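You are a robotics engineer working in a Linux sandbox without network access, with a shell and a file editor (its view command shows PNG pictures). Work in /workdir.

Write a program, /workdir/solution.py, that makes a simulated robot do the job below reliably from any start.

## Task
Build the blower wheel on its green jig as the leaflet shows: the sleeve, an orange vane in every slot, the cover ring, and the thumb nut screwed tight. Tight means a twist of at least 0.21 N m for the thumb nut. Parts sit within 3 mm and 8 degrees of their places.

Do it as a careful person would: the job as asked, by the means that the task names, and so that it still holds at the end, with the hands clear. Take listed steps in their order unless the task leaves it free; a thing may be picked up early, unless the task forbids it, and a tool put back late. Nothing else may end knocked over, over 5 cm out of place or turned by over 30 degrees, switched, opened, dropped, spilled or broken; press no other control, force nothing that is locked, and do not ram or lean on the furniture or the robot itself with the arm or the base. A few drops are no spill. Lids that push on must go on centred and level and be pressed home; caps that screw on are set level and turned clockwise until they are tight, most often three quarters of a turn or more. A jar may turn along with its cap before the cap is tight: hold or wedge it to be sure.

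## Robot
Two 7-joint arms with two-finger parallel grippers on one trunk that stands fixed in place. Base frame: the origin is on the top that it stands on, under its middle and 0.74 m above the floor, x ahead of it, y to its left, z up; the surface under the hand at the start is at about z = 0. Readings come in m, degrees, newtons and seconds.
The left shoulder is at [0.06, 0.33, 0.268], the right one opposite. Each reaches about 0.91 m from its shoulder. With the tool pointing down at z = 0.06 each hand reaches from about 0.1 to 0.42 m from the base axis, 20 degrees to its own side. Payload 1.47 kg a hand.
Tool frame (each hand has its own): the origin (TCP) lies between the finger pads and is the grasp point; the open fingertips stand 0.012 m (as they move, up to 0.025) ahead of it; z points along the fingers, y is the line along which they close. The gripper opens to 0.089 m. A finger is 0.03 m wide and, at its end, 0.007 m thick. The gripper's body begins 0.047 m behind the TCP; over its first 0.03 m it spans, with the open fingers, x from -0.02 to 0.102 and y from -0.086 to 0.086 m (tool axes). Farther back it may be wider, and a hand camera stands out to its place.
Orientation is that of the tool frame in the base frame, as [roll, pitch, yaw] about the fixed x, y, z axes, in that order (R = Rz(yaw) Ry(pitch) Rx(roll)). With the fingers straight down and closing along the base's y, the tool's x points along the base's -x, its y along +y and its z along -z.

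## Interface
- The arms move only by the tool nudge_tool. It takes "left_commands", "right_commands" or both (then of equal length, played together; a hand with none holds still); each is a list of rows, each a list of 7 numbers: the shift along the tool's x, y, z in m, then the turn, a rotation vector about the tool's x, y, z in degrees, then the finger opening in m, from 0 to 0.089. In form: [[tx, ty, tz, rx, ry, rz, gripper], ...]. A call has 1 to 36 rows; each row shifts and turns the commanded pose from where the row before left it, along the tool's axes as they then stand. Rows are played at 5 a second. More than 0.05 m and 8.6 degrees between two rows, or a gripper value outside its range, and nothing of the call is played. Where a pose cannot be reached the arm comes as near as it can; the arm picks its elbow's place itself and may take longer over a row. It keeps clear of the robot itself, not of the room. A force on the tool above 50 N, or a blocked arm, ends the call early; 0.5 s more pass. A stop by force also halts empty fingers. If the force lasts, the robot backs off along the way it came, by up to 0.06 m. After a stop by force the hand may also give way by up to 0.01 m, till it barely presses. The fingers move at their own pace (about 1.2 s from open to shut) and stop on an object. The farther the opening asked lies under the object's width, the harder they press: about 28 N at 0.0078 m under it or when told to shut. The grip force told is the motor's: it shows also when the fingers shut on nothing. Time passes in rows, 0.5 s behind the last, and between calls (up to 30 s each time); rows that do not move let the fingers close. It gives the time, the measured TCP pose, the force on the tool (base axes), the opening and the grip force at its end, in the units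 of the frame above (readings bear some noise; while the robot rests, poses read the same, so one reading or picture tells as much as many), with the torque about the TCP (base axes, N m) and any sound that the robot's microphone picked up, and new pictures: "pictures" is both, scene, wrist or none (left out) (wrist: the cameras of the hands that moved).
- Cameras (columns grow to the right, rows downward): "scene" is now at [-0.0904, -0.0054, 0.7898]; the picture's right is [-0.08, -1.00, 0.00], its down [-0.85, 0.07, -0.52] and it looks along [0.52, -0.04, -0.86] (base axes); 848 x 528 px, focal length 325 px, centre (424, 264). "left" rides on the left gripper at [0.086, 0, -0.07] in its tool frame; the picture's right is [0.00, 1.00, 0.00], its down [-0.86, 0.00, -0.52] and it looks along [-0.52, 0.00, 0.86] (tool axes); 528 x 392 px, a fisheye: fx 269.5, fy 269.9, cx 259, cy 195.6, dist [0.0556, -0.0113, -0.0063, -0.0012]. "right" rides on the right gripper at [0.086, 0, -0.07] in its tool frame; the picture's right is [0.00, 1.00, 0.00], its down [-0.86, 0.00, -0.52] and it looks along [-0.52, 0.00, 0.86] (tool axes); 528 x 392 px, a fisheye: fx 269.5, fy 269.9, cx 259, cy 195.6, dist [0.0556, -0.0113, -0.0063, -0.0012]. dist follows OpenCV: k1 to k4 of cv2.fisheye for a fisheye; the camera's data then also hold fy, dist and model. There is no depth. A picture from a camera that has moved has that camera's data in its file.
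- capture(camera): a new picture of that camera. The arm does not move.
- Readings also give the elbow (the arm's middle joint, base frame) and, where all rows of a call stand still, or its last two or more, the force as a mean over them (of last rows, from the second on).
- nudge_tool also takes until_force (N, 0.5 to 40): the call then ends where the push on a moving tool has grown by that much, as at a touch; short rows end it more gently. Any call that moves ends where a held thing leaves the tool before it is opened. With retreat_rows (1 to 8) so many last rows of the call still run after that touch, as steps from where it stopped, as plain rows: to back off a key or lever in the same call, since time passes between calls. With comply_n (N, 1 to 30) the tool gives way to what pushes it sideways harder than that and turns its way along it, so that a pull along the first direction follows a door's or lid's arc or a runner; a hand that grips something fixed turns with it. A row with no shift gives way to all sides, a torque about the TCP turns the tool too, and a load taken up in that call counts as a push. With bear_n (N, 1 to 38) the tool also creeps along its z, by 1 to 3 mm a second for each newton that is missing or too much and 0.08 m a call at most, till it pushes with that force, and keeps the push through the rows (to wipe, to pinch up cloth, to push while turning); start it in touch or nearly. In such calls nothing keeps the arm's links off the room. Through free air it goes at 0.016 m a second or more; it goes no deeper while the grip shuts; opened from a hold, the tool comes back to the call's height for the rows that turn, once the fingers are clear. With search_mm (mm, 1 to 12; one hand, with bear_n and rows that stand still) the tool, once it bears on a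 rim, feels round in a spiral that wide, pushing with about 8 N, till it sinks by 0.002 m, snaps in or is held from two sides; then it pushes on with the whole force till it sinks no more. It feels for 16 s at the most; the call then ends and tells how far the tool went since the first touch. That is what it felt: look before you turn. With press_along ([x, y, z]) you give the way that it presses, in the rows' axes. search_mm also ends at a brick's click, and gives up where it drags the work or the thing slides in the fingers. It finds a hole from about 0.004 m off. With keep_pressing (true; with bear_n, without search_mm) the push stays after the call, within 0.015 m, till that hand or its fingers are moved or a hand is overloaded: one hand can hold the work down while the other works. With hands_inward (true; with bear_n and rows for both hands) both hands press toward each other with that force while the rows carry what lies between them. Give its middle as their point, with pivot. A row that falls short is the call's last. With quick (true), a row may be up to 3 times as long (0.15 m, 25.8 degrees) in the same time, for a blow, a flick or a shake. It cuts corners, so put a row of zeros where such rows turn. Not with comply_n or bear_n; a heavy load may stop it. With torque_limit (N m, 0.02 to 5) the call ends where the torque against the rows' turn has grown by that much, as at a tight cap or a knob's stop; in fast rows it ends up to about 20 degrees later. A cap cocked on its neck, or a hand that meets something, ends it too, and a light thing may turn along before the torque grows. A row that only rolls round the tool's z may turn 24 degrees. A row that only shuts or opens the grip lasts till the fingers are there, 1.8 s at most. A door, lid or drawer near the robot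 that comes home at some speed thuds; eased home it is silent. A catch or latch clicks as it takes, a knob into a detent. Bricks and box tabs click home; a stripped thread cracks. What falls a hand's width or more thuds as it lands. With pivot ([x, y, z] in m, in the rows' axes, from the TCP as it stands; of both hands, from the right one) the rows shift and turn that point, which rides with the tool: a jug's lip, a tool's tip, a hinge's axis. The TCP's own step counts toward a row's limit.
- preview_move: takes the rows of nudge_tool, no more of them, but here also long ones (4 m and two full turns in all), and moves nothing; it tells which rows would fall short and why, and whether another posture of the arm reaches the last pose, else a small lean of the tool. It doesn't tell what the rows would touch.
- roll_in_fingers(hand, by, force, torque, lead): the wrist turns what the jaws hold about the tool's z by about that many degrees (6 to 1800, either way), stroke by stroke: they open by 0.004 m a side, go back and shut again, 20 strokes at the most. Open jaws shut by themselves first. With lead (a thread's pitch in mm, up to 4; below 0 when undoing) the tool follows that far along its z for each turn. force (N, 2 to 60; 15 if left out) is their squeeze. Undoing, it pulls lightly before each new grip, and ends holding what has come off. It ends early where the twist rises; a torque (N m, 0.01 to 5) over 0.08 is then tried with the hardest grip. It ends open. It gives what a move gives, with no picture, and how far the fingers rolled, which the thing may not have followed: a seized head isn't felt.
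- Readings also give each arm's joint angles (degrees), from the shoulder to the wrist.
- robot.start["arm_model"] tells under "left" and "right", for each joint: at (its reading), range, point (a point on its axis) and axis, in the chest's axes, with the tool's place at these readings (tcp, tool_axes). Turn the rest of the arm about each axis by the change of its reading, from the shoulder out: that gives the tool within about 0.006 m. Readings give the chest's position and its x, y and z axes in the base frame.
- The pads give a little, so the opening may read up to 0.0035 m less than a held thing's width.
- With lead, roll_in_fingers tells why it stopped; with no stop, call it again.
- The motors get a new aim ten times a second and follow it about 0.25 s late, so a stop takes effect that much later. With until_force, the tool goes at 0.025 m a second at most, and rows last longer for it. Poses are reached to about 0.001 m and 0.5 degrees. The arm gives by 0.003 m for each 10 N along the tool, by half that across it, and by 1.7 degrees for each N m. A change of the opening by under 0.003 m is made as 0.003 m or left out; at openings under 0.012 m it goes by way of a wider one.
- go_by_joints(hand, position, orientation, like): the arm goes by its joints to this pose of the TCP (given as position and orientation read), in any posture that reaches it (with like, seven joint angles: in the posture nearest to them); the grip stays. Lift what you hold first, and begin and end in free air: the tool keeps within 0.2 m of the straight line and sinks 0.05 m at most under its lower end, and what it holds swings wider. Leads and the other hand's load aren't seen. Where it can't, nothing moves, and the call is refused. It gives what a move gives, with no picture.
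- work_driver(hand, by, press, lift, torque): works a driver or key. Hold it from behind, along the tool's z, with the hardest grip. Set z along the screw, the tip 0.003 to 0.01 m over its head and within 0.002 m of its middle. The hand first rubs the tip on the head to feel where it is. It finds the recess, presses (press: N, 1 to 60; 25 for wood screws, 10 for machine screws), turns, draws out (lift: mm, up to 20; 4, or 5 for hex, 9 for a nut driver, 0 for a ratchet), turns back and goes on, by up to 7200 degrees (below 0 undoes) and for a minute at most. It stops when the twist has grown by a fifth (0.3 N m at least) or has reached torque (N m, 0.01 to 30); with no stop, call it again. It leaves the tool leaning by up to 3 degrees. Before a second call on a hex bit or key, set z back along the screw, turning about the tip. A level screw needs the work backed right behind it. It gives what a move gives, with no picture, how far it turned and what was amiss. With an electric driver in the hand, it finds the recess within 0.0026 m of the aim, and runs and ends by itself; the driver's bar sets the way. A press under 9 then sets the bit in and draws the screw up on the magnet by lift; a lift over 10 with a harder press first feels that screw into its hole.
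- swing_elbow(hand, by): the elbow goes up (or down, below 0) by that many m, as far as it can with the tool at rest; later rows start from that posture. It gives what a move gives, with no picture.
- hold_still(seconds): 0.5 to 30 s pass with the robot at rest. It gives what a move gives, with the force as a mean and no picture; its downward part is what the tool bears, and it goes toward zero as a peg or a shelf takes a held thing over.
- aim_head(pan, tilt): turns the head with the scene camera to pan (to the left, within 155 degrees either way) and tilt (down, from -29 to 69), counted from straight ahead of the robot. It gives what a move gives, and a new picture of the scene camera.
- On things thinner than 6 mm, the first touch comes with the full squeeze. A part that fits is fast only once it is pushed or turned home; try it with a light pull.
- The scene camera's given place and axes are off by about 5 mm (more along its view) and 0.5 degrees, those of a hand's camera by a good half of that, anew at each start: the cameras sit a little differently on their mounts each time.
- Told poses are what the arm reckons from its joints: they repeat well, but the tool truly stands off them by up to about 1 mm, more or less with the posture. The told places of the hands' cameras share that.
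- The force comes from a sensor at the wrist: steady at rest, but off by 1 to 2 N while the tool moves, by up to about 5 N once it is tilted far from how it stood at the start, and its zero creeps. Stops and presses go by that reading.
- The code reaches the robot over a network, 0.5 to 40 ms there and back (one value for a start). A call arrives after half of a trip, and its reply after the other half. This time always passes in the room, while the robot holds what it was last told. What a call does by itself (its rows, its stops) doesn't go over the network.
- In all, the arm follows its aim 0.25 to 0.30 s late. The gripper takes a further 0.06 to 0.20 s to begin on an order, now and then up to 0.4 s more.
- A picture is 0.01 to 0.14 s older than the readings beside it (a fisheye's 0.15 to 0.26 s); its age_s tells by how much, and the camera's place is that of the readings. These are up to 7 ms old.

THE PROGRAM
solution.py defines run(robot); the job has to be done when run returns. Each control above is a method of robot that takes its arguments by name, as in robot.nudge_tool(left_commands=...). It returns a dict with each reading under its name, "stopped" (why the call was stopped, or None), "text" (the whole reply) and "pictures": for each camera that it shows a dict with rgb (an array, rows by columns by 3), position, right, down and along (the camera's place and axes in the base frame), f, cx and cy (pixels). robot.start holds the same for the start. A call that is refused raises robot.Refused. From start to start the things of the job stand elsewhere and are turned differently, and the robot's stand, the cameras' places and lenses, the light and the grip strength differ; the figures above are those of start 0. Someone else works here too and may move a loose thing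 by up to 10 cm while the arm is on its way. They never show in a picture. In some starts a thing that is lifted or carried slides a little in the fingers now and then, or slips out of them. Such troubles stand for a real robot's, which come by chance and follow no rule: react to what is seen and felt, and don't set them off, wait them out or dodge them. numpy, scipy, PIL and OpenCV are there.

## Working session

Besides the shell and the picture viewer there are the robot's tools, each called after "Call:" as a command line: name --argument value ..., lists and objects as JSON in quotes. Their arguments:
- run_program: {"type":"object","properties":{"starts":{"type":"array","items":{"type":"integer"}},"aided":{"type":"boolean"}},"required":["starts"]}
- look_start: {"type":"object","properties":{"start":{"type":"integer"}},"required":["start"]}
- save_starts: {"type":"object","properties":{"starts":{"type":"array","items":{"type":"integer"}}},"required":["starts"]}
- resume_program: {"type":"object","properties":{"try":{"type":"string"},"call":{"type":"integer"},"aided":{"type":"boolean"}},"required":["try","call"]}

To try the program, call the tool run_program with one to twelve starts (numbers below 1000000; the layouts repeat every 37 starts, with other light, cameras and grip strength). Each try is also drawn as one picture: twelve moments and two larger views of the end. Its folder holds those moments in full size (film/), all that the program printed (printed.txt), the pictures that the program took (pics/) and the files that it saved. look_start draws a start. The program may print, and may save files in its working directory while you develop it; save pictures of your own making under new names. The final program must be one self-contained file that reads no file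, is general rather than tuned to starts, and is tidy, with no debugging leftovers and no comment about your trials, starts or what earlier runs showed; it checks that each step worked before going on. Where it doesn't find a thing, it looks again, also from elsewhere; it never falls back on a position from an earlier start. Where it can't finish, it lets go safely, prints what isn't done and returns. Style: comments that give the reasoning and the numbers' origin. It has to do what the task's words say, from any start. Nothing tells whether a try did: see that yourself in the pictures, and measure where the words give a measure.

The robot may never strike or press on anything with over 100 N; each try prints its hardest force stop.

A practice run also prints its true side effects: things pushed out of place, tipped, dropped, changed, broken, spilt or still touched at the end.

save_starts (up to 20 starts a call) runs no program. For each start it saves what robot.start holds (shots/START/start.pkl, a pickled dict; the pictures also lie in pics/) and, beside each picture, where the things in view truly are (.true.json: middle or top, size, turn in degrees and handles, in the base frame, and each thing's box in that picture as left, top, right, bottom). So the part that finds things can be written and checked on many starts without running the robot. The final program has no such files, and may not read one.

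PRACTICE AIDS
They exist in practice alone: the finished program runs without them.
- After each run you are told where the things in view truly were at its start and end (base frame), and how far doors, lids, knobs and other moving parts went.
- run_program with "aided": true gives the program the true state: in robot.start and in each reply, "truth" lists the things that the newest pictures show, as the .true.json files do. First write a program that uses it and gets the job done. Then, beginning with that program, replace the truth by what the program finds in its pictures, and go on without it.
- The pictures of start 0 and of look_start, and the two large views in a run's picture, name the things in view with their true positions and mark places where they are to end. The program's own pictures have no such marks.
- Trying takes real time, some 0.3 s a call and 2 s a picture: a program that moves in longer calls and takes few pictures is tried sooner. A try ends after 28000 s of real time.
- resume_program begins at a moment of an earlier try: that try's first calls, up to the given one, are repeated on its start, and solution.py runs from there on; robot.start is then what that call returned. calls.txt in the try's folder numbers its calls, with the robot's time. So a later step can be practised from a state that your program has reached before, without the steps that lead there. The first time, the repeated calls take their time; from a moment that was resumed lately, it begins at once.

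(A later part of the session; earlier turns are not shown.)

```bash
cd /workdir; cat dev/p1_vision.py
```

```text
"""Build the blower wheel on its jig: sleeve, twelve vanes, cover ring, thumb nut.

The right arm does the work and its hand camera does the measuring. The camera's mount is
first calibrated on the wheel's disc. Every part is looked at just before it is gripped,
looked at again in the fingers, and lowered by feel; its seat is checked by depth and by eye.
Lengths are in m, angles in degrees, places in the base frame (the table is z = 0).
"""
from dataclasses import dataclass, replace
from itertools import product

import cv2
import numpy as np
from scipy.optimize import least_squares, minimize
from scipy.spatial.transform import Rotation
import pickle, time  # dev
np.set_printoptions(suppress=True, linewidth=200, precision=4)  # dev
LOG = open('log.txt', 'w', buffering=1)  # dev
def log(*a): print(*a, file=LOG)  # dev
def mm(v): return np.round(np.asarray(v, float) * 1000, 2)  # dev
CALLS = [0]; LAST = [None]  # dev
class Counted:  # dev
    def __init__(s, r): s._r = r  # dev
    def __getattr__(s, n):  # dev
        a = getattr(s._r, n)  # dev
        if n in ('start', 'Refused'): return a  # dev
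        def f(**k): CALLS[0] += 1; return a(**k)  # dev
        return f  # dev
def save(reply, b, tag):  # dev
    log(f'  {CALLS[0]} look', tag); LAST[0] = reply.get('truth')  # dev
    d = dict(tag=tag, place=b.hand.felt_place, axes=b.hand.felt_axes, mount=b.mount, disc=b.disc, turn=b.turn, rack=b.rack, leaflet=b.leaflet, racked=list(b.racked), filled=list(b.filled), loose={k.name: v for k, v in b.loose.items()}, truth=reply.get('truth'))  # dev
    p = dict(reply['pictures']['right']); d['png'] = cv2.imencode('.png', p.pop('rgb'))[1]; d['pic'] = p  # dev
    pickle.dump(d, open(f'm{CALLS[0]:03d}.pkl', 'wb'))  # dev

# The kit's sizes, measured in hand camera pictures and by touch.
DISC_RADIUS, DISC_TOP = 0.075, 0.025
SPINDLE_TOP = 0.097
SLOTS, SLOT_RADIUS, SLOT_SLANT = 12, 0.058, 35.0  # slant: against the disc's radius
POCKET_TOP = 0.032  # each slot is a raised pocket with a 1.2 mm chamfer all round
VANE_WIDTH, VANE_THICK, VANE_HEIGHT = 0.026, 0.002, 0.042
VANE_HOLD = 0.0145  # how far the fingertips reach down past a vane's top
RACK_FLOOR, RACK_TOP = 0.006, 0.014
RACK_PITCH = 0.056, 0.038  # three pockets along the vanes' width, four across
RACK_PLATE = 0.156, 0.139
POCKET = 0.031, 0.007  # outside length and width, in the rack and on the disc
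LEAFLET_WIDTH, LEAFLET_HEIGHT, LEAFLET_RUN, LEAFLET_DEPTH = 0.42, 0.265, 0.134, 0.193


@dataclass(frozen=True)
class Part:
    """A part with a bore that goes onto the spindle."""
    name: str
    radius: float  # of the round top that the fingers take
    height: float
    seat: float  # height of its foot in the finished wheel
    hold: float  # how far the fingertips reach down past its top


SLEEVE = Part("sleeve", 0.009, 0.042, DISC_TOP, 0.020)
RING = Part("cover ring", 0.011, 0.017, DISC_TOP + 0.042, 0.012)
NUT = Part("thumb nut", 0.0145, 0.014, DISC_TOP + 0.042 + 0.017, 0.011)
BORE = 0.0043  # radius; the spindle's is 0.004
RING_INNER, RING_OUTER, RING_PLATE = 0.050, 0.075, 0.003

# The part of the table where the kit can lie: x from, x to, y from, y to.
BENCH = (-0.02, 0.58, -0.62, 0.28)
UP = np.array([0.0, 0.0, 1.0])


def heading(angle):
    """Level unit vectors at these angles from the base's x."""
    a = np.radians(angle)
    return np.stack([np.cos(a), np.sin(a), np.zeros_like(a)], -1)


def bearing(v):
    return float(np.degrees(np.arctan2(v[1], v[0])))


def wrap(angle, period=360.0):
    return (angle + period / 2) % period - period / 2


def at_height(p, z):
    return np.array([p[0], p[1], z], float)


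def apart(a, b):
    return float(np.hypot(a[0] - b[0], a[1] - b[1]))


@dataclass(frozen=True)
class Box:
    """A thing's middle, its axes as columns and its half sizes along them."""
    middle: np.ndarray
    axes: np.ndarray
    half: np.ndarray

    def miss(self, origin, rays):
        """By how much rays of sight pass the box's outline; below 0 they go through it."""
        normals = np.cross(rays[:, None], self.axes.T)
        normals /= np.linalg.norm(normals, axis=-1, keepdims=True) + 1e-9
        return (abs(normals @ (self.middle - origin)) - abs(normals @ self.axes) @ self.half).max(1)

    def face(self, axis, side):
        """Points spread over one face, 0.5 mm apart."""
        steps = [[side * half] if k == axis else np.arange(0.00025 - half, half, 0.0005) for k, half in enumerate(self.half)]
        return self.middle + np.stack(np.meshgrid(*steps), -1).reshape(-1, 3) @ self.axes.T


def standing(foot, direction, size=(VANE_WIDTH, VANE_THICK, VANE_HEIGHT)):
    axes = np.column_stack([heading(direction), heading(direction + 90), UP])
    return Box(foot + size[2] / 2 * UP, axes, np.array(size) / 2)


def lying(middle, direction, size=(VANE_WIDTH, VANE_THICK, VANE_HEIGHT)):
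    """A box whose third axis lies level in this direction."""
    return Box(middle, np.column_stack([heading(direction + 90), UP, heading(direction)]), np.array(size) / 2)


# ------------------------------------------------------------------ seeing

class View:
    """One picture with its camera's geometry and the colour maps made from it."""

    def __init__(self, picture, mount=None):
        self.told_origin = np.array(picture["position"], float)
        axes = np.column_stack([picture["right"], picture["down"], picture["along"]])
        self.told_axes = Rotation.from_matrix(axes).as_matrix()
        self.focal = np.array([picture["f"], picture.get("fy", picture["f"])])
        self.centre = np.array([picture["cx"], picture["cy"]])
        self.dist = picture["dist"] if picture.get("model") == "fisheye" else None
        self.set_mount(np.zeros(6) if mount is None else mount)

        # Most of any picture is grey (table, walls, robot), which tells the colour cast.
        rgb = np.asarray(picture["rgb"], np.float32)
        flat = rgb[::4, ::4].reshape(-1, 3)
        grey = flat[(np.ptp(flat, axis=1) < 0.25 * flat[:, 1]) & (flat[:, 1] > 50)]
        if len(grey):
            rgb = rgb / np.median(grey / grey[:, 1:2], axis=0)
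        r, g, b = np.moveaxis(rgb, -1, 0)
        self.light = (r + g) / 2  # the parts are warm, the table is bluish
        self.warmth, self.redness = r - b, r - g
        self.tint = np.clip((r - g) / (r + 15), 0.05, 0.4)  # as redness, but shadows hardly change it
        # Typical colours: vane (140, 65, 25), nut (160, 120, 30), jig (45, 100, 60).
        self.orange = np.float32((r - g > 0.34 * r) & (r - b > 0.58 * r) & (g - b > 0.1 * r) & (r > 35))
        self.yellow = np.float32((r - g < 0.36 * r) & (g - b > 0.32 * r) & (r > g) & (r > 40))
        self.green = np.float32((g - r > 0.25 * g) & (g - b > 0.2 * g) & (g > 25))

    def set_mount(self, mount):
        """Correct the told pose by a shift and a rotation vector in the camera's own axes."""
        self.origin = self.told_origin + self.told_axes @ mount[:3]
        self.axes = self.told_axes @ Rotation.from_rotvec(mount[3:]).as_matrix()

    def _stretch(self, angle):
        return np.polyval([*self.dist[::-1], 1.0], angle ** 2)

    def pixels(self, points):
        q = (np.asarray(points, float) - self.origin) @ self.axes
        if self.dist is None:
            return q[..., :2] / np.maximum(q[..., 2:], 1e-6) * self.focal + self.centre
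        off = np.hypot(q[..., 0], q[..., 1]) + 1e-12
        angle = np.minimum(np.arctan2(off, q[..., 2]), 1.35)  # the lens model ends there
        return q[..., :2] * (angle * self._stretch(angle) / off)[..., None] * self.focal + self.centre

    def rays(self, pixels):
        m = (np.asarray(pixels, float) - self.centre) / self.focal
        if self.dist is None:
            return np.concatenate([m, np.ones_like(m[..., :1])], -1) @ self.axes.T
        off = np.hypot(m[..., 0], m[..., 1]) + 1e-12
        angle = off
        for _ in range(10):
            angle = off / self._stretch(angle)
        q = np.concatenate([m * (np.sin(angle) / off)[..., None], np.cos(angle)[..., None]], -1)
        return q @ self.axes.T

    def on_plane(self, pixels, point, normal=UP):
        rays = self.rays(pixels)
        return self.origin + rays * (((point - self.origin) @ normal) / (rays @ normal))[..., None]

    def sample(self, image, points, outside=0.0):
        """Values of one of the colour maps where these points show."""
        uv = self.pixels(points).astype(np.float32)
        grid = uv.reshape(-1, uv.shape[-2], 2)
        values = cv2.remap(image, grid[..., 0], grid[..., 1], cv2.INTER_LINEAR, borderValue=outside)
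        return values.reshape(uv.shape[:-1])


def level_grid(area, z, step):
    x, y = np.meshgrid(np.arange(area[0], area[1], step), np.arange(area[2], area[3], step), indexing="ij")
    return np.stack([x, y, np.full_like(x, z)], -1)


def square(p, half):
    return p[0] - half, p[0] + half, p[1] - half, p[1] + half


def shifted(image, step, radius, count=12):
    """Copies of a top view, each read this far off in one of several directions."""
    size = image.shape[::-1]
    return np.array([cv2.warpAffine(image, np.float32([[1, 0, -dy], [0, 1, -dx]]), size)
                     for dx, dy, _ in heading(np.arange(count) * 360 / count) * radius / step])


def peaks(score, grid, least, spacing, most=6):
    score, found = score.copy(), []
    while len(found) < most and score.max() > least:
        i = np.unravel_index(score.argmax(), score.shape)
        found.append((float(score[i]), grid[i]))
        score[np.linalg.norm(grid - grid[i], axis=-1) < spacing] = -np.inf
    return found


def spot_jig(view):
    """The jig's middle to about a centimetre: a green collar round something that is not."""
    step = 0.003
    grid = level_grid(BENCH, 0.012, step)
    green = view.sample(view.green, grid)
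    collar = shifted(cv2.dilate(green, np.ones((3, 3))), step, 0.079, 36).mean(0)
    score = collar - shifted(green, step, 0.05).mean(0)
    found = peaks(cv2.GaussianBlur(score, (0, 0), 1), grid, 0.3, 0.1, 1)
    return found[0][1] if found else None


def spot_part(view, part, area=BENCH):
    """Places where the part may stand, best first: rings brighter than their inside and outside."""
    if part is RING:
        z, step, radii, least = RING_PLATE, 0.003, (0.040, 0.062, 0.084), 0.25
    elif part is NUT:
        z, step, radii, least = part.height, 0.0015, (0.0, 0.0095, 0.024), 0.4
    else:
        z, step, radii, least = part.height, 0.001, (0.001, 0.0066, 0.0125), 0.06
    grid = level_grid(area, z, step)
    light = np.log(view.sample(view.light, grid, 255.0) + 15)
    image = view.sample(view.yellow, grid) if part is NUT else light
    inner, band, outer = (shifted(image, step, r) for r in radii)
    if part is NUT:
        # A nut printed on the leaflet has paper round it, which is brighter than the nut.
        paper = np.median(shifted(light, step, radii[2]) - shifted(light, step, radii[1]), axis=0) > 0.35
        score = cv2.GaussianBlur(band.mean(0) - outer.mean(0), (0, 0), 1) - paper
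    else:
        # Spokes, glints and neighbours may spoil a few directions, the ring's more than the sleeve's.
        score = np.sort(np.minimum(band - inner, band - outer), axis=0)[4 if part is RING else 1]
    return [(s, at_height(p, part.height)) for s, p in peaks(score, grid, least, 2 * radii[1])]


def edge_offsets(profiles, offsets, blur=2.5):
    """Where each row of values falls most steeply, and by how much it falls there."""
    smooth = cv2.GaussianBlur(np.float32(profiles), (0, 1), blur)
    fall = -np.gradient(smooth, axis=1)
    best = np.clip(np.nan_to_num(fall[:, 2:-2]).argmax(1) + 2, 2, len(offsets) - 3)
    rows = np.arange(len(fall))
    a, b, c = (fall[rows, best + k] for k in (-1, 0, 1))
    fine = np.clip(0.5 * (a - c) / np.minimum(a - 2 * b + c, -1e-6), -1, 1)
    return offsets[best] + fine * (offsets[1] - offsets[0]), b * blur * 2.5


def circle_edge(view, image, centre, radius, reach, sign=1, axes=np.eye(3), count=60):
    """Points on a circle's edge where the image falls (sign 1) or rises (-1) outward."""
    spokes = heading(np.arange(count) * 360 / count) @ axes.T
    offsets = np.linspace(-reach, reach, 41)
    profiles = view.sample(image, centre + spokes[:, None] * (radius + offsets)[:, None], np.nan)
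    found, fall = edge_offsets(sign * profiles, offsets)
    good = np.isfinite(profiles).all(1) & (fall > 0.3 * np.percentile(np.nan_to_num(fall), 75)) & (fall > 2)
    return (centre + spokes * (radius + found)[:, None])[good]


def fit_circles(view, centre, circles, axes=np.eye(3)):
    """Fit circles (image, height over centre, radius, sign) that share one axis.

    Returns the middle and, for each circle, the share of it that lies where it should.
    """
    centre, shares = np.array(centre, float), []
    for reach, slack in ((0.0025, 0.0006), (0.002, 0.0003), (0.0015, 0.0002)):
        edges = [(circle_edge(view, image, centre + axes[:, 2] * dz, radius, reach, sign, axes) - centre) @ axes
                 for image, dz, radius, sign in circles]
        if sum(map(len, edges)) < 20:
            return centre, [0.0] * len(circles)

        def misses(shift):
            return [np.linalg.norm(e[:, :2] - shift, axis=1) - c[2] for e, c in zip(edges, circles)]

        shift = least_squares(lambda s: np.concatenate(misses(s)) / slack, [0.0, 0.0],
                              loss="cauchy", x_scale=0.001).x
        shares = [float((abs(m) < 0.0006).sum() / 60) for m in misses(shift)]
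        centre = centre + axes[:, :2] @ shift
    return centre, shares


def measure_top(view, part, guess, within=0.010, axes=np.eye(3)):
    """The middle of the part's top face near the guess, and how well its bore and its outline fit.

    The dark bore shows against any background; the outline does not.
    """
    step = 0.0005
    grid = guess + level_grid(square((0, 0), within + 0.008), 0.0, step) @ axes.T
    light = np.log(view.sample(view.light, grid, 255.0) + 15)
    score = np.sort(shifted(light, step, 0.0064), axis=0)[1] - shifted(light, step, 0.0022).mean(0)
    score[np.linalg.norm(grid - guess, axis=-1) > within] = 0
    if score.max() < 0.15:
        return guess, 0.0, 0.0
    outline = view.warmth if part is NUT else view.light
    centre, shares = fit_circles(view, grid.reshape(-1, 3)[score.argmax()],
                                 [(view.light, 0, BORE, -1), (outline, 0, part.radius, 1)], axes)
    return centre, *shares


def spoke_angle(view, centre):
    """Direction of one of the ring's three spokes; centre is the middle of its plate."""
    angles = np.arange(0.0, 360.0)
    points = centre + heading(angles)[:, None] * np.linspace(0.028, 0.045, 8)[:, None]
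    light = view.sample(view.light, points).mean(1)
    folded = np.median(light.reshape(3, 120), axis=0)
    return bearing((np.maximum(folded - np.percentile(folded, 80), 0) @ heading(3 * angles[:120]))) / 3


def slot_pose(centre, turn, k):
    """Middle of slot k's floor and the direction of its length."""
    angle = turn + 360 / SLOTS * k
    return at_height(centre, DISC_TOP) + SLOT_RADIUS * heading(angle), angle + SLOT_SLANT


def slot_profiles(view, centre, turn, k, along, across):
    middle, direction = slot_pose(centre, turn, k)
    # The dark mouth of a slot lies under its chamfer.
    points = (at_height(middle, POCKET_TOP - 0.001) + heading(direction) * along[:, None, None]
              + heading(direction + 90) * across[:, None])
    return points, view.sample(view.light, points, np.nan)


def disc_turn(view, centre):
    """How the ring of slots is turned, to about half a degree: where it lies darkest."""
    turns = np.arange(-15, 15, 0.5)
    along, across = np.linspace(-0.011, 0.011, 8), np.array([-0.0023, 0.0, 0.0023])
    darkness = [np.nanmean([slot_profiles(view, centre, t, k, along, across)[1] @ [1, -2, 1] for k in range(SLOTS)])
                for t in turns]
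    return float(turns[np.argmax(darkness)])


def slot_marks(view, centre, turn, slots):
    """(slot, pixel) pairs on the dark middle lines of those slots that show well."""
    marks = []
    across = np.linspace(-0.005, 0.005, 101)
    offsets = across[25:-25]
    kernel = np.where(abs(offsets) < 0.0012, -1.0, 0.0) + np.where(abs(abs(offsets) - 0.0018) < 0.0006, 1.0, 0.0)
    for k in slots:
        middle, direction = slot_pose(centre, turn, k)
        sight = view.origin - middle
        if abs(sight @ heading(direction + 90)) > 0.5 * sight[2]:
            continue  # seen too much from the side, where a lit wall shifts the dark line
        for half in (-0.007, 0.007):
            points, light = slot_profiles(view, centre, turn, k, half + np.linspace(-0.004, 0.004, 9), across)
            profile = light.mean(0)
            if not np.isfinite(profile).all() or view.sample(view.tint, points).mean(0).max() > 0.22:
                continue  # outside the picture, or behind a vane
            i = int(np.convolve(profile, kernel - kernel.mean(), "valid").argmax())
            if 0 < i < len(offsets) - 1 and profile[25 + i] < 0.8 * np.percentile(profile, 80):
                marks.append((k, view.pixels(points[4, 25 + i])))
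    return marks


def fit_disc(views, centre, turn, mount, slots=range(SLOTS), calibrate=False):
    """Fit the disc's rim and slots in these views; with calibrate, the camera's mount too.

    Returns the middle, the turn, the mount and the share of rim points that fit.
    """
    x = np.r_[centre[:2], np.radians(turn), mount]
    free = np.arange(9 if calibrate else 3)
    prior = np.r_[x[:3], np.zeros(6)]
    # The mount is said to be off by some 3 mm and 0.3 degrees; a known disc stays
    # within 1 mm, but has 2 degrees of play on its jig.
    spread = np.r_[(0.02, 0.02, 0.1) if calibrate else (0.001, 0.001, 0.04), [0.004] * 3, [0.006] * 3]
    share = 0.0
    for reach in (0.012, 0.005, 0.002, 0.002) if calibrate else (0.003, 0.002):
        seen = []
        for view in views:
            view.set_mount(x[3:])
            rim = circle_edge(view, view.light, at_height(x, DISC_TOP), DISC_RADIUS, reach, count=120)
            marks = slot_marks(view, x[:2], np.degrees(x[2]), slots) if reach < 0.003 else []
            seen.append((view, view.pixels(rim), marks))

        def misses(values):
            x[free] = values
            rims, lines = [], [np.zeros(0)]
            for view, rim, marks in seen:
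                view.set_mount(x[3:])
                rims.append(np.linalg.norm(view.on_plane(rim, DISC_TOP * UP)[:, :2] - x[:2], axis=1) - DISC_RADIUS)
                if marks:
                    angles = np.degrees(x[2]) + 360 / SLOTS * np.array([k for k, _ in marks])
                    points = view.on_plane(np.array([uv for _, uv in marks]), (POCKET_TOP - 0.001) * UP)
                    off = points - at_height(x, 0) - SLOT_RADIUS * heading(angles)
                    lines.append((off * heading(angles + SLOT_SLANT + 90)).sum(1))
            return np.concatenate(rims), np.concatenate(lines)

        def costs(values):
            # Stray points count ever less; neighbouring points err together, hence the 0.3.
            off = np.concatenate(misses(values)) / (reach / 10)
            return np.r_[0.3 * np.sign(off) * np.sqrt(np.log1p(off ** 2)), ((x - prior) / spread)[free]]

        fit = least_squares(costs, x[free].copy(), x_scale=0.001)
        share = float((abs(misses(fit.x)[0]) < 0.0005).sum() / (120 * len(views)))
        if calibrate and reach == 0.005:
            x[2] = prior[2] = np.radians(disc_turn(views[0], x[:2]))
    return at_height(x, DISC_TOP), float(np.degrees(x[2])), x[3:], share


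def rack_feet(pose):
    """Middles of the vanes' feet in a rack at this x, y and direction."""
    along, across = np.meshgrid(RACK_PITCH[0] * np.arange(-1, 2), RACK_PITCH[1] * np.arange(-1.5, 2))
    return (at_height(pose, RACK_FLOOR) + along.reshape(-1, 1) * heading(pose[2])
            + across.reshape(-1, 1) * heading(pose[2] + 90))


def vane_shows(view, foot, direction):
    """How much of an upright vane's upper half is orange there (0 to 1); nan outside the picture."""
    face = (foot + np.linspace(0.022, VANE_HEIGHT - 0.003, 6)[:, None, None] * UP
            + np.linspace(-0.010, 0.010, 7)[:, None] * heading(direction))
    return float(view.sample(view.orange, face, np.nan).mean())


def vane_contrast(view, feet, direction):
    """How much redder the picture is just inside the upright vanes' outlines than just outside."""
    u, n = heading(direction), heading(direction + 90)
    sight = feet + 0.03 * UP - view.origin
    facing, ahead = np.sign(sight @ n)[:, None], np.sign(sight @ u)[:, None]
    steps = np.linspace(-1, 1, 5)[:, None, None]
    # The outline runs along the far top edge and two diagonally opposite upright edges.
    corner = VANE_WIDTH / 2 * ahead * u - VANE_THICK / 2 * facing * n
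    edges = [(feet + VANE_HEIGHT * UP + VANE_THICK / 2 * facing * n + 0.010 * steps * u, u, UP)]
    edges += [(feet + end * corner + (0.027 + 0.011 * steps) * UP, UP, end * corner) for end in (1, -1)]
    total = 0.0
    for points, run, outward in edges:
        normal = np.cross(sight, run)
        normal *= np.sign((normal * outward).sum(1, keepdims=True)) / np.linalg.norm(normal, axis=1, keepdims=True)
        margin = normal * np.linalg.norm(sight, axis=1, keepdims=True) * 1.2 / view.focal[0]
        fall = view.sample(view.redness, points - margin, np.nan) - view.sample(view.redness, points + margin, np.nan)
        # Seen edge on, a vane is a mere line.
        total += np.nansum(fall * (abs(sight @ n) > 0.2 * np.linalg.norm(sight, axis=1)))
    return total


def fit_rack(views, free):
    """x, y and direction of the rack, or None; free(points) tells where on the table it can be."""
    step = 0.002
    grid = level_grid(BENCH, 0.0, step)
    heights = np.linspace(RACK_TOP + 0.004, RACK_FLOOR + VANE_HEIGHT - 0.003, 5)
    # Over a vane's foot it is orange at every height.
    solid = sum(np.min([view.sample(view.orange, grid + z * UP) for z in heights], axis=0) for view in views)
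    solid = cv2.GaussianBlur(np.float32(solid * free(grid)), (0, 0), 1)
    best = (0.0, None)
    for direction in range(-90, 90, 3):
        points = rack_feet((0, 0, direction))[:, None] + np.linspace(-0.01, 0.01, 5)[:, None] * heading(direction)
        kernel = np.zeros((101, 101), np.float32)
        kernel[tuple(np.round(points[..., :2].reshape(-1, 2) / step).astype(int).T + 50)] = 1
        score = cv2.filter2D(solid, -1, kernel, borderType=cv2.BORDER_CONSTANT)
        if score.max() > best[0]:
            best = (score.max(), np.r_[grid.reshape(-1, 3)[score.argmax(), :2], direction])
    if best[0] < 2:
        return None
    return minimize(lambda p: -sum(vane_contrast(view, rack_feet(p), p[2]) for view in views), best[1],
                    method="Nelder-Mead", options={"initial_simplex": best[1] + np.r_[[[0, 0, 0]], np.diag([0.002, 0.002, 1.5])],
                                                   "xatol": 1e-4, "maxfev": 120}).x


def vane_corner(view, corner, axes):
    """How far a held vane's near lower corner lies from where it is expected, along the tool's y and z.

    The camera sees the vane edge on, as a red stripe that ends at that corner.
    """
    across, down = np.linspace(-0.004, 0.004, 41), np.linspace(-0.016, 0.024, 161)
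    image = view.sample(view.tint, corner + across[:, None, None] * axes[:, 1] + down[:, None] * axes[:, 2])
    stripe = image[:, down < -0.009].mean(1)
    stripe = stripe - np.percentile(stripe, 20)
    if stripe.max() < 0.1:
        return None
    y = np.average(across, weights=np.maximum(stripe - stripe.max() / 2, 0))
    return np.array([y, edge_offsets(image[None, abs(across - y) < 0.0012].mean(1), down, blur=4)[0][0]])


def stray_orange(view, vanes):
    """The picture's orange in two maps: what these vanes do not account for, and what they do."""
    rows, columns = np.nonzero(view.orange)
    rays = view.rays(np.c_[columns, rows])
    known = np.zeros_like(view.orange)
    known[rows, columns] = np.any([vane.miss(view.origin, rays) < 0.0018 for vane in vanes], axis=0)
    return view.orange - known, known


def spot_stray_vane(views, vanes, free):
    """Places with a patch of orange that is none of these vanes; free(points) tells where it can be."""
    grid = level_grid(BENCH, 0.015, 0.003)
    score = sum(cv2.blur(view.sample(stray_orange(view, vanes)[0], grid), (7, 7)) for view in views)
    return [place for _, place in peaks(score * free(grid), grid, 0.15, 0.05)]


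def stray_outline(view, vanes, near):
    """Rays to the outline of the stray orange near this place, where its redness has fallen to a half."""
    stray, known = stray_orange(view, vanes)
    rows, columns = np.nonzero(stray)
    stray[rows, columns] = np.linalg.norm(np.cross(view.rays(np.c_[columns, rows]), near - view.origin), axis=1) < 0.05
    core = cv2.erode(stray, np.ones((3, 3))) > 0
    if not core.any():
        return np.zeros((0, 3))
    excess = cv2.GaussianBlur(view.redness, (0, 0), 0.6) - 0.5 * np.median(view.redness[core])
    usable = (cv2.dilate(np.float32(core), np.ones((7, 7))) > 0) & (cv2.dilate(known, np.ones((5, 5))) == 0)
    points = []
    for step in np.eye(2, dtype=int):
        beyond = np.roll(excess, -step, axis=(0, 1))
        crossed = usable & (excess * beyond < 0)
        points.append(np.argwhere(crossed) + (excess[crossed] / (excess - beyond)[crossed])[:, None] * step)
    return view.rays(np.concatenate(points)[:, ::-1])


def fit_stray_vane(views, vanes, near):
    """The vane whose outline fits the stray orange near this place in all views, or None."""
    outlines = [stray_outline(view, vanes, near) for view in views]
    if sum(map(len, outlines)) < 40:
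        return None

    def placed(start, x):
        return replace(start, middle=x[:3], axes=Rotation.from_rotvec(x[3:]).as_matrix() @ start.axes)

    def misses(box):
        return np.concatenate([box.miss(view.origin, rays) for view, rays in zip(views, outlines)])

    def fit(start, slack):
        def costs(x):
            # Where something hides a part of the vane, the patch ends inside the outline.
            off = misses(placed(start, x)) / slack
            return np.sign(off) * np.sqrt(np.log1p(off ** 2) * np.where(off > 0, 1.0, 0.4))

        result = least_squares(costs, np.r_[start.middle, 0, 0, 0], x_scale=[0.002] * 3 + [0.1] * 3, max_nfev=15)
        return result.cost, placed(start, result.x)

    # The middle is first taken where the patches' middle rays pass nearest to each other.
    means = [(view.origin, rays.mean(0) / np.linalg.norm(rays.mean(0))) for view, rays in zip(views, outlines) if len(rays)]
    middle = least_squares(lambda p: np.r_[np.ravel([np.cross(ray, p - origin) for origin, ray in means]), 0.05 * (p - near)], near).x
    starts = [placed(box, np.r_[middle, tilt @ box.axes.T]) for box in (lying(middle, a) for a in range(0, 180, 30))
              for tilt in 0.8 * np.array([[0, 0, 0], [1, 0, 0], [-1, 0, 0], [0, 0, 1], [0, 0, -1]])]
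    rough = sorted((fit(start, 0.003) for start in starts), key=lambda result: result[0])[:6]
    box = min((fit(box, 0.0006) for _, box in rough), key=lambda result: result[0])[1]
    on_outline = (abs(misses(box)) < 0.001).mean()
    orange = max(view.sample(view.orange, box.face(1, 0)).mean() for view in views)
    log('NOTE fit', mm(box.middle), 'len', box.axes[:, 2].round(2), 'n', box.axes[:, 1].round(2), round(on_outline, 2), round(orange, 2), list(map(len, outlines)))  # dev
    return box if on_outline > 0.45 and orange > 0.5 else None


def fit_leaflet(views, jig):
    """Middle of the leaflet's front foot and the direction it leans to, or None.

    It is a bright sheet behind the jig, so its outline is laid where inside outshines outside.
    """
    half = LEAFLET_WIDTH / 2
    t = np.linspace(0.02, 0.98, 30)
    # Points along the foot and the lower part of both sides: across, share of the way up.
    border = np.r_[np.c_[(2 * t - 1) * half, 0 * t], np.c_[0 * t + half, t / 2], np.c_[0 * t - half, t / 2]]
    inward = np.repeat([[0, 1 / 0.3], [-1, 0], [1, 0]], len(t), axis=0)
    logs = [np.log(view.light + 15) for view in views]

    def contrast(poses, margin):
        poses = np.atleast_2d(poses)
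        rise = heading(poses[:, 2]) * LEAFLET_RUN + LEAFLET_HEIGHT * UP
        total = 0.0
        for view, image in zip(views, logs):
            inside, outside = (view.sample(image, (poses * [1, 1, 0])[:, None] + b[:, 1:] * rise[:, None]
                                           + b[:, :1] * heading(poses[:, 2] + 90)[:, None], np.nan)
                               for b in (border + inward * margin, border - inward * margin))
            total = total + np.clip(np.nan_to_num(inside - outside), -0.6, 0.6).mean(1)
        return total

    poses = np.array([(x, y, a) for x in np.arange(jig[0] + 0.10, jig[0] + 0.33, 0.01)
                      for y in np.arange(jig[1] - 0.2, jig[1] + 0.2, 0.0125) for a in range(-20, 21, 4)])
    best = poses[contrast(poses, 0.012).argmax()]
    fit = minimize(lambda p: -(contrast(p, 0.003) + contrast(p, 0.008))[0] / 2, best, method="Nelder-Mead",
                   options={"initial_simplex": best + np.r_[[[0, 0, 0]], np.diag([0.006, 0.008, 2])], "maxfev": 120})
    log('leaflet', fit.x, -fit.fun)  # dev
    return (at_height(fit.x, 0.0), float(fit.x[2])) if -fit.fun > 0.25 else None
```

```bash
cd /workdir; cat dev/p2_motion.py
```

```text
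# ------------------------------------------------------------------ moving

SHOULDER = np.array([0.06, -0.33, 0.0])  # the right arm's foot
WIDE = 0.089  # the gripper's full opening
TIP = 0.025  # fingertips ahead of the TCP at openings up to 0.04
TRAVEL = 0.165  # TCP height at which a held vane or ring clears the spindle
# The elbow folds no further once the wrist is this near the shoulder's axis, so nearer
# places are reached by leaning the wrist outward. WRIST is its distance from the TCP.
FOLD, WRIST = 0.18, 0.265


DROP = dict(armed=False, plan={}, rng=None)  # dev
class Trouble(Exception):
    """A step did not work out."""


class Dropped(Trouble):
    """What was held has left the fingers."""


@dataclass(frozen=True)
class Pose:
    """A TCP place, the direction in which the camera lies from it, and the wrist's lean that way and sideways.

    The yaw is not wrapped, so that it also tells how far the last joint is wound.
    """
    place: np.ndarray
    yaw: float
    lean: float = 0.0
    roll: float = 0.0

    @property
    def axes(self):
        return Rotation.from_euler("xyz", [180 + self.roll, self.lean, self.yaw], degrees=True).as_matrix()

    @property
    def winding(self):
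        """About the last joint's angle, which ends at 175 degrees either way."""
        return bearing(self.place - SHOULDER) - self.yaw

    @property
    def in_reach(self):
        wrist = self.place - WRIST * self.axes[:, 2]
        return apart(wrist, SHOULDER) > FOLD and abs(self.winding) < 155

    def at(self, z):
        return replace(self, place=at_height(self.place, z))

    def moved(self, shift):
        return replace(self, place=self.place + shift)


def posed(place, axes, about):
    """The pose with these tool axes whose yaw is nearest to the one given."""
    roll, lean, yaw = Rotation.from_matrix(axes).as_euler("xyz", degrees=True)
    return Pose(place, about + wrap(yaw - about), lean, wrap(roll - 180))


def unwound(place, yaw):
    """The same direction, given so that the last joint is wound least."""
    return bearing(place - SHOULDER) + wrap(yaw - bearing(place - SHOULDER))


def arc(start, goal, stride=1, shoulder=SHOULDER):
    """Poses on the way from start to goal that swing round the shoulder, not past it."""
    a, b = (np.array([apart(pose.place, shoulder), bearing(pose.place - shoulder), pose.place[2], pose.yaw, pose.lean, pose.roll])
            for pose in (start, goal))
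    count = int(max(abs(b - a) / [0.04, 2.3 / max(a[0], b[0]), 0.04, 7.5, 7.5, 7.5]) / stride) + 1
    return [Pose(shoulder + r * heading(angle) + z * UP, *angles) for r, angle, z, *angles in np.linspace(a, b, count + 1)[1:]]


class Hand:
    """One arm. Rows are steps from the commanded pose, so that pose is kept track of here."""

    def __init__(self, robot, side):
        self.robot, self.side = robot, side
        self.mirror = 1 if side == "right" else -1  # the left arm and its joints are a mirror image
        self.shoulder = SHOULDER * [1, self.mirror, 1]
        self.settle(robot.start)
        self.asked = min(self.opening, WIDE)

    def take(self, reply):
        def reading(name):
            return np.array(reply[f"{self.side}_{name}"], float)

        self.felt_place = reading("position")
        self.felt_axes = Rotation.from_euler("xyz", reading("orientation"), degrees=True).as_matrix()
        self.force, self.opening = reading("wrist_force"), float(reading("opening"))
        self.last_joint = float(reading("joint angles")[6])
        self.reply, self.torque = reply, reading("ft_torque")  # dev

    def settle(self, reply):
        """After a call that did not end on its last row, go on from where the hand is."""
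        self.take(reply)
        self.place, self.axes = self.felt_place, self.felt_axes
        self.pose = posed(self.place, self.axes, bearing(self.place - self.shoulder) - self.mirror * self.last_joint)

    def rows(self, poses, opening, step, turn_step=8.4):
        """Rows through the poses, and the track after each of them."""
        rows, ends, place, axes = [], [], self.place, self.axes
        for pose in poses:
            turn = Rotation.from_matrix(axes.T @ pose.axes).as_rotvec()
            count = int(max(np.linalg.norm(pose.place - place) / step, np.degrees(np.linalg.norm(turn)) / turn_step)) + 1
            shift = (pose.place - place) / count
            for _ in range(count):
                rows.append([float(v) for v in (*(shift @ axes), *np.degrees(turn / count), opening)])
                place, axes = place + shift, axes @ Rotation.from_rotvec(turn / count).as_matrix()
                ends.append((place, axes, pose))
        return rows, ends

    def reaches(self, poses):
        rows, _ = self.rows(poses, self.asked, step=1.0, turn_step=90)
        text = self.robot.preview_move(**{self.side + "_commands": rows[:36]})["text"]
        self.text = text  # dev
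        if "fall short" in text: log('   preview:', len(rows), text[:200].replace('\n', ' '))  # dev
        return "fall short" not in text

    def follow(self, poses, opening=None, rest=0, step=0.045, **options):
        """Go through the poses; returns why the hand stopped on the way, or None."""
        self.asked = self.asked if opening is None else opening
        rows, ends = self.rows(poses, self.asked, step)
        rows += [[0.0] * 6 + [self.asked]] * rest
        ends += [(self.place, self.axes, self.pose) if not ends else ends[-1]] * rest
        if DROP['armed'] and len(rows) > 8:  # dev
            DROP['armed'] = False; k = min(int(DROP['rng'].choice([0, 1, 1, 2, 2, 3, 4, 5, 6, 7, 8, 10])), len(rows) - 3)  # dev
            rows = [r[:6] + [self.opening + 0.012 if i >= k else r[6]] for i, r in enumerate(rows[:k + 3])]  # dev
            self.settle(self.robot.nudge_tool(right_commands=rows)); self.asked = rows[-1][6]; log('NOTE dev drop', k, mm(self.place))  # dev
            raise Dropped('dev')  # dev
        for first in range(0, len(rows), 36):
            reply = self.robot.nudge_tool(**{self.side + "_commands": rows[first:first + 36]}, **options)
            self.take(reply)
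            self.place, self.axes, self.pose = ends[:first + 36][-1]
            miss = self.felt_place - self.place
            log(f"  {CALLS[0]} t={reply['time_s']:.0f} p={mm(self.felt_place)} y={self.pose.yaw:.0f} l={self.pose.lean:.0f} e={mm(miss).round(1)} F={self.force} T={self.torque} op={self.opening} q7={reply[self.side + '_joint angles'][6]}", (reply['stopped'] or '')[:150])  # dev
            if reply["stopped"] or "bear_n" in options or np.linalg.norm(miss) > 0.006:
                self.settle(reply)
                if "left the tool" in (reply["stopped"] or ""):
                    raise Dropped("it slipped out of the fingers")
                return reply["stopped"] or (None if "bear_n" in options else "the arm fell short")
            # Each move ends some 0.3 mm off by chance, so a reading corrects the track only in part.
            if np.linalg.norm(self.force) < 2.5:
                self.place = self.place + 0.35 * miss
                self.axes = self.axes @ Rotation.from_rotvec(
                    0.35 * Rotation.from_matrix(self.axes.T @ self.felt_axes).as_rotvec()).as_matrix()
        return None

    def go(self, *poses, **options):
        """A move through free air, where any stop is a trouble."""
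        stop = self.follow(poses, **options)
        if stop:
            raise Trouble(f"a move was cut short ({stop})")

    def lower(self, pose, force=4.0, step=0.002):
        """Feel the way to the pose; returns how far above it the hand met something."""
        stop = self.follow([pose], step=step, until_force=force)
        return max(self.felt_place[2] - pose.place[2], 0.0) if stop else 0.0

    def grip(self, opening):
        self.follow([], opening, rest=2)
```

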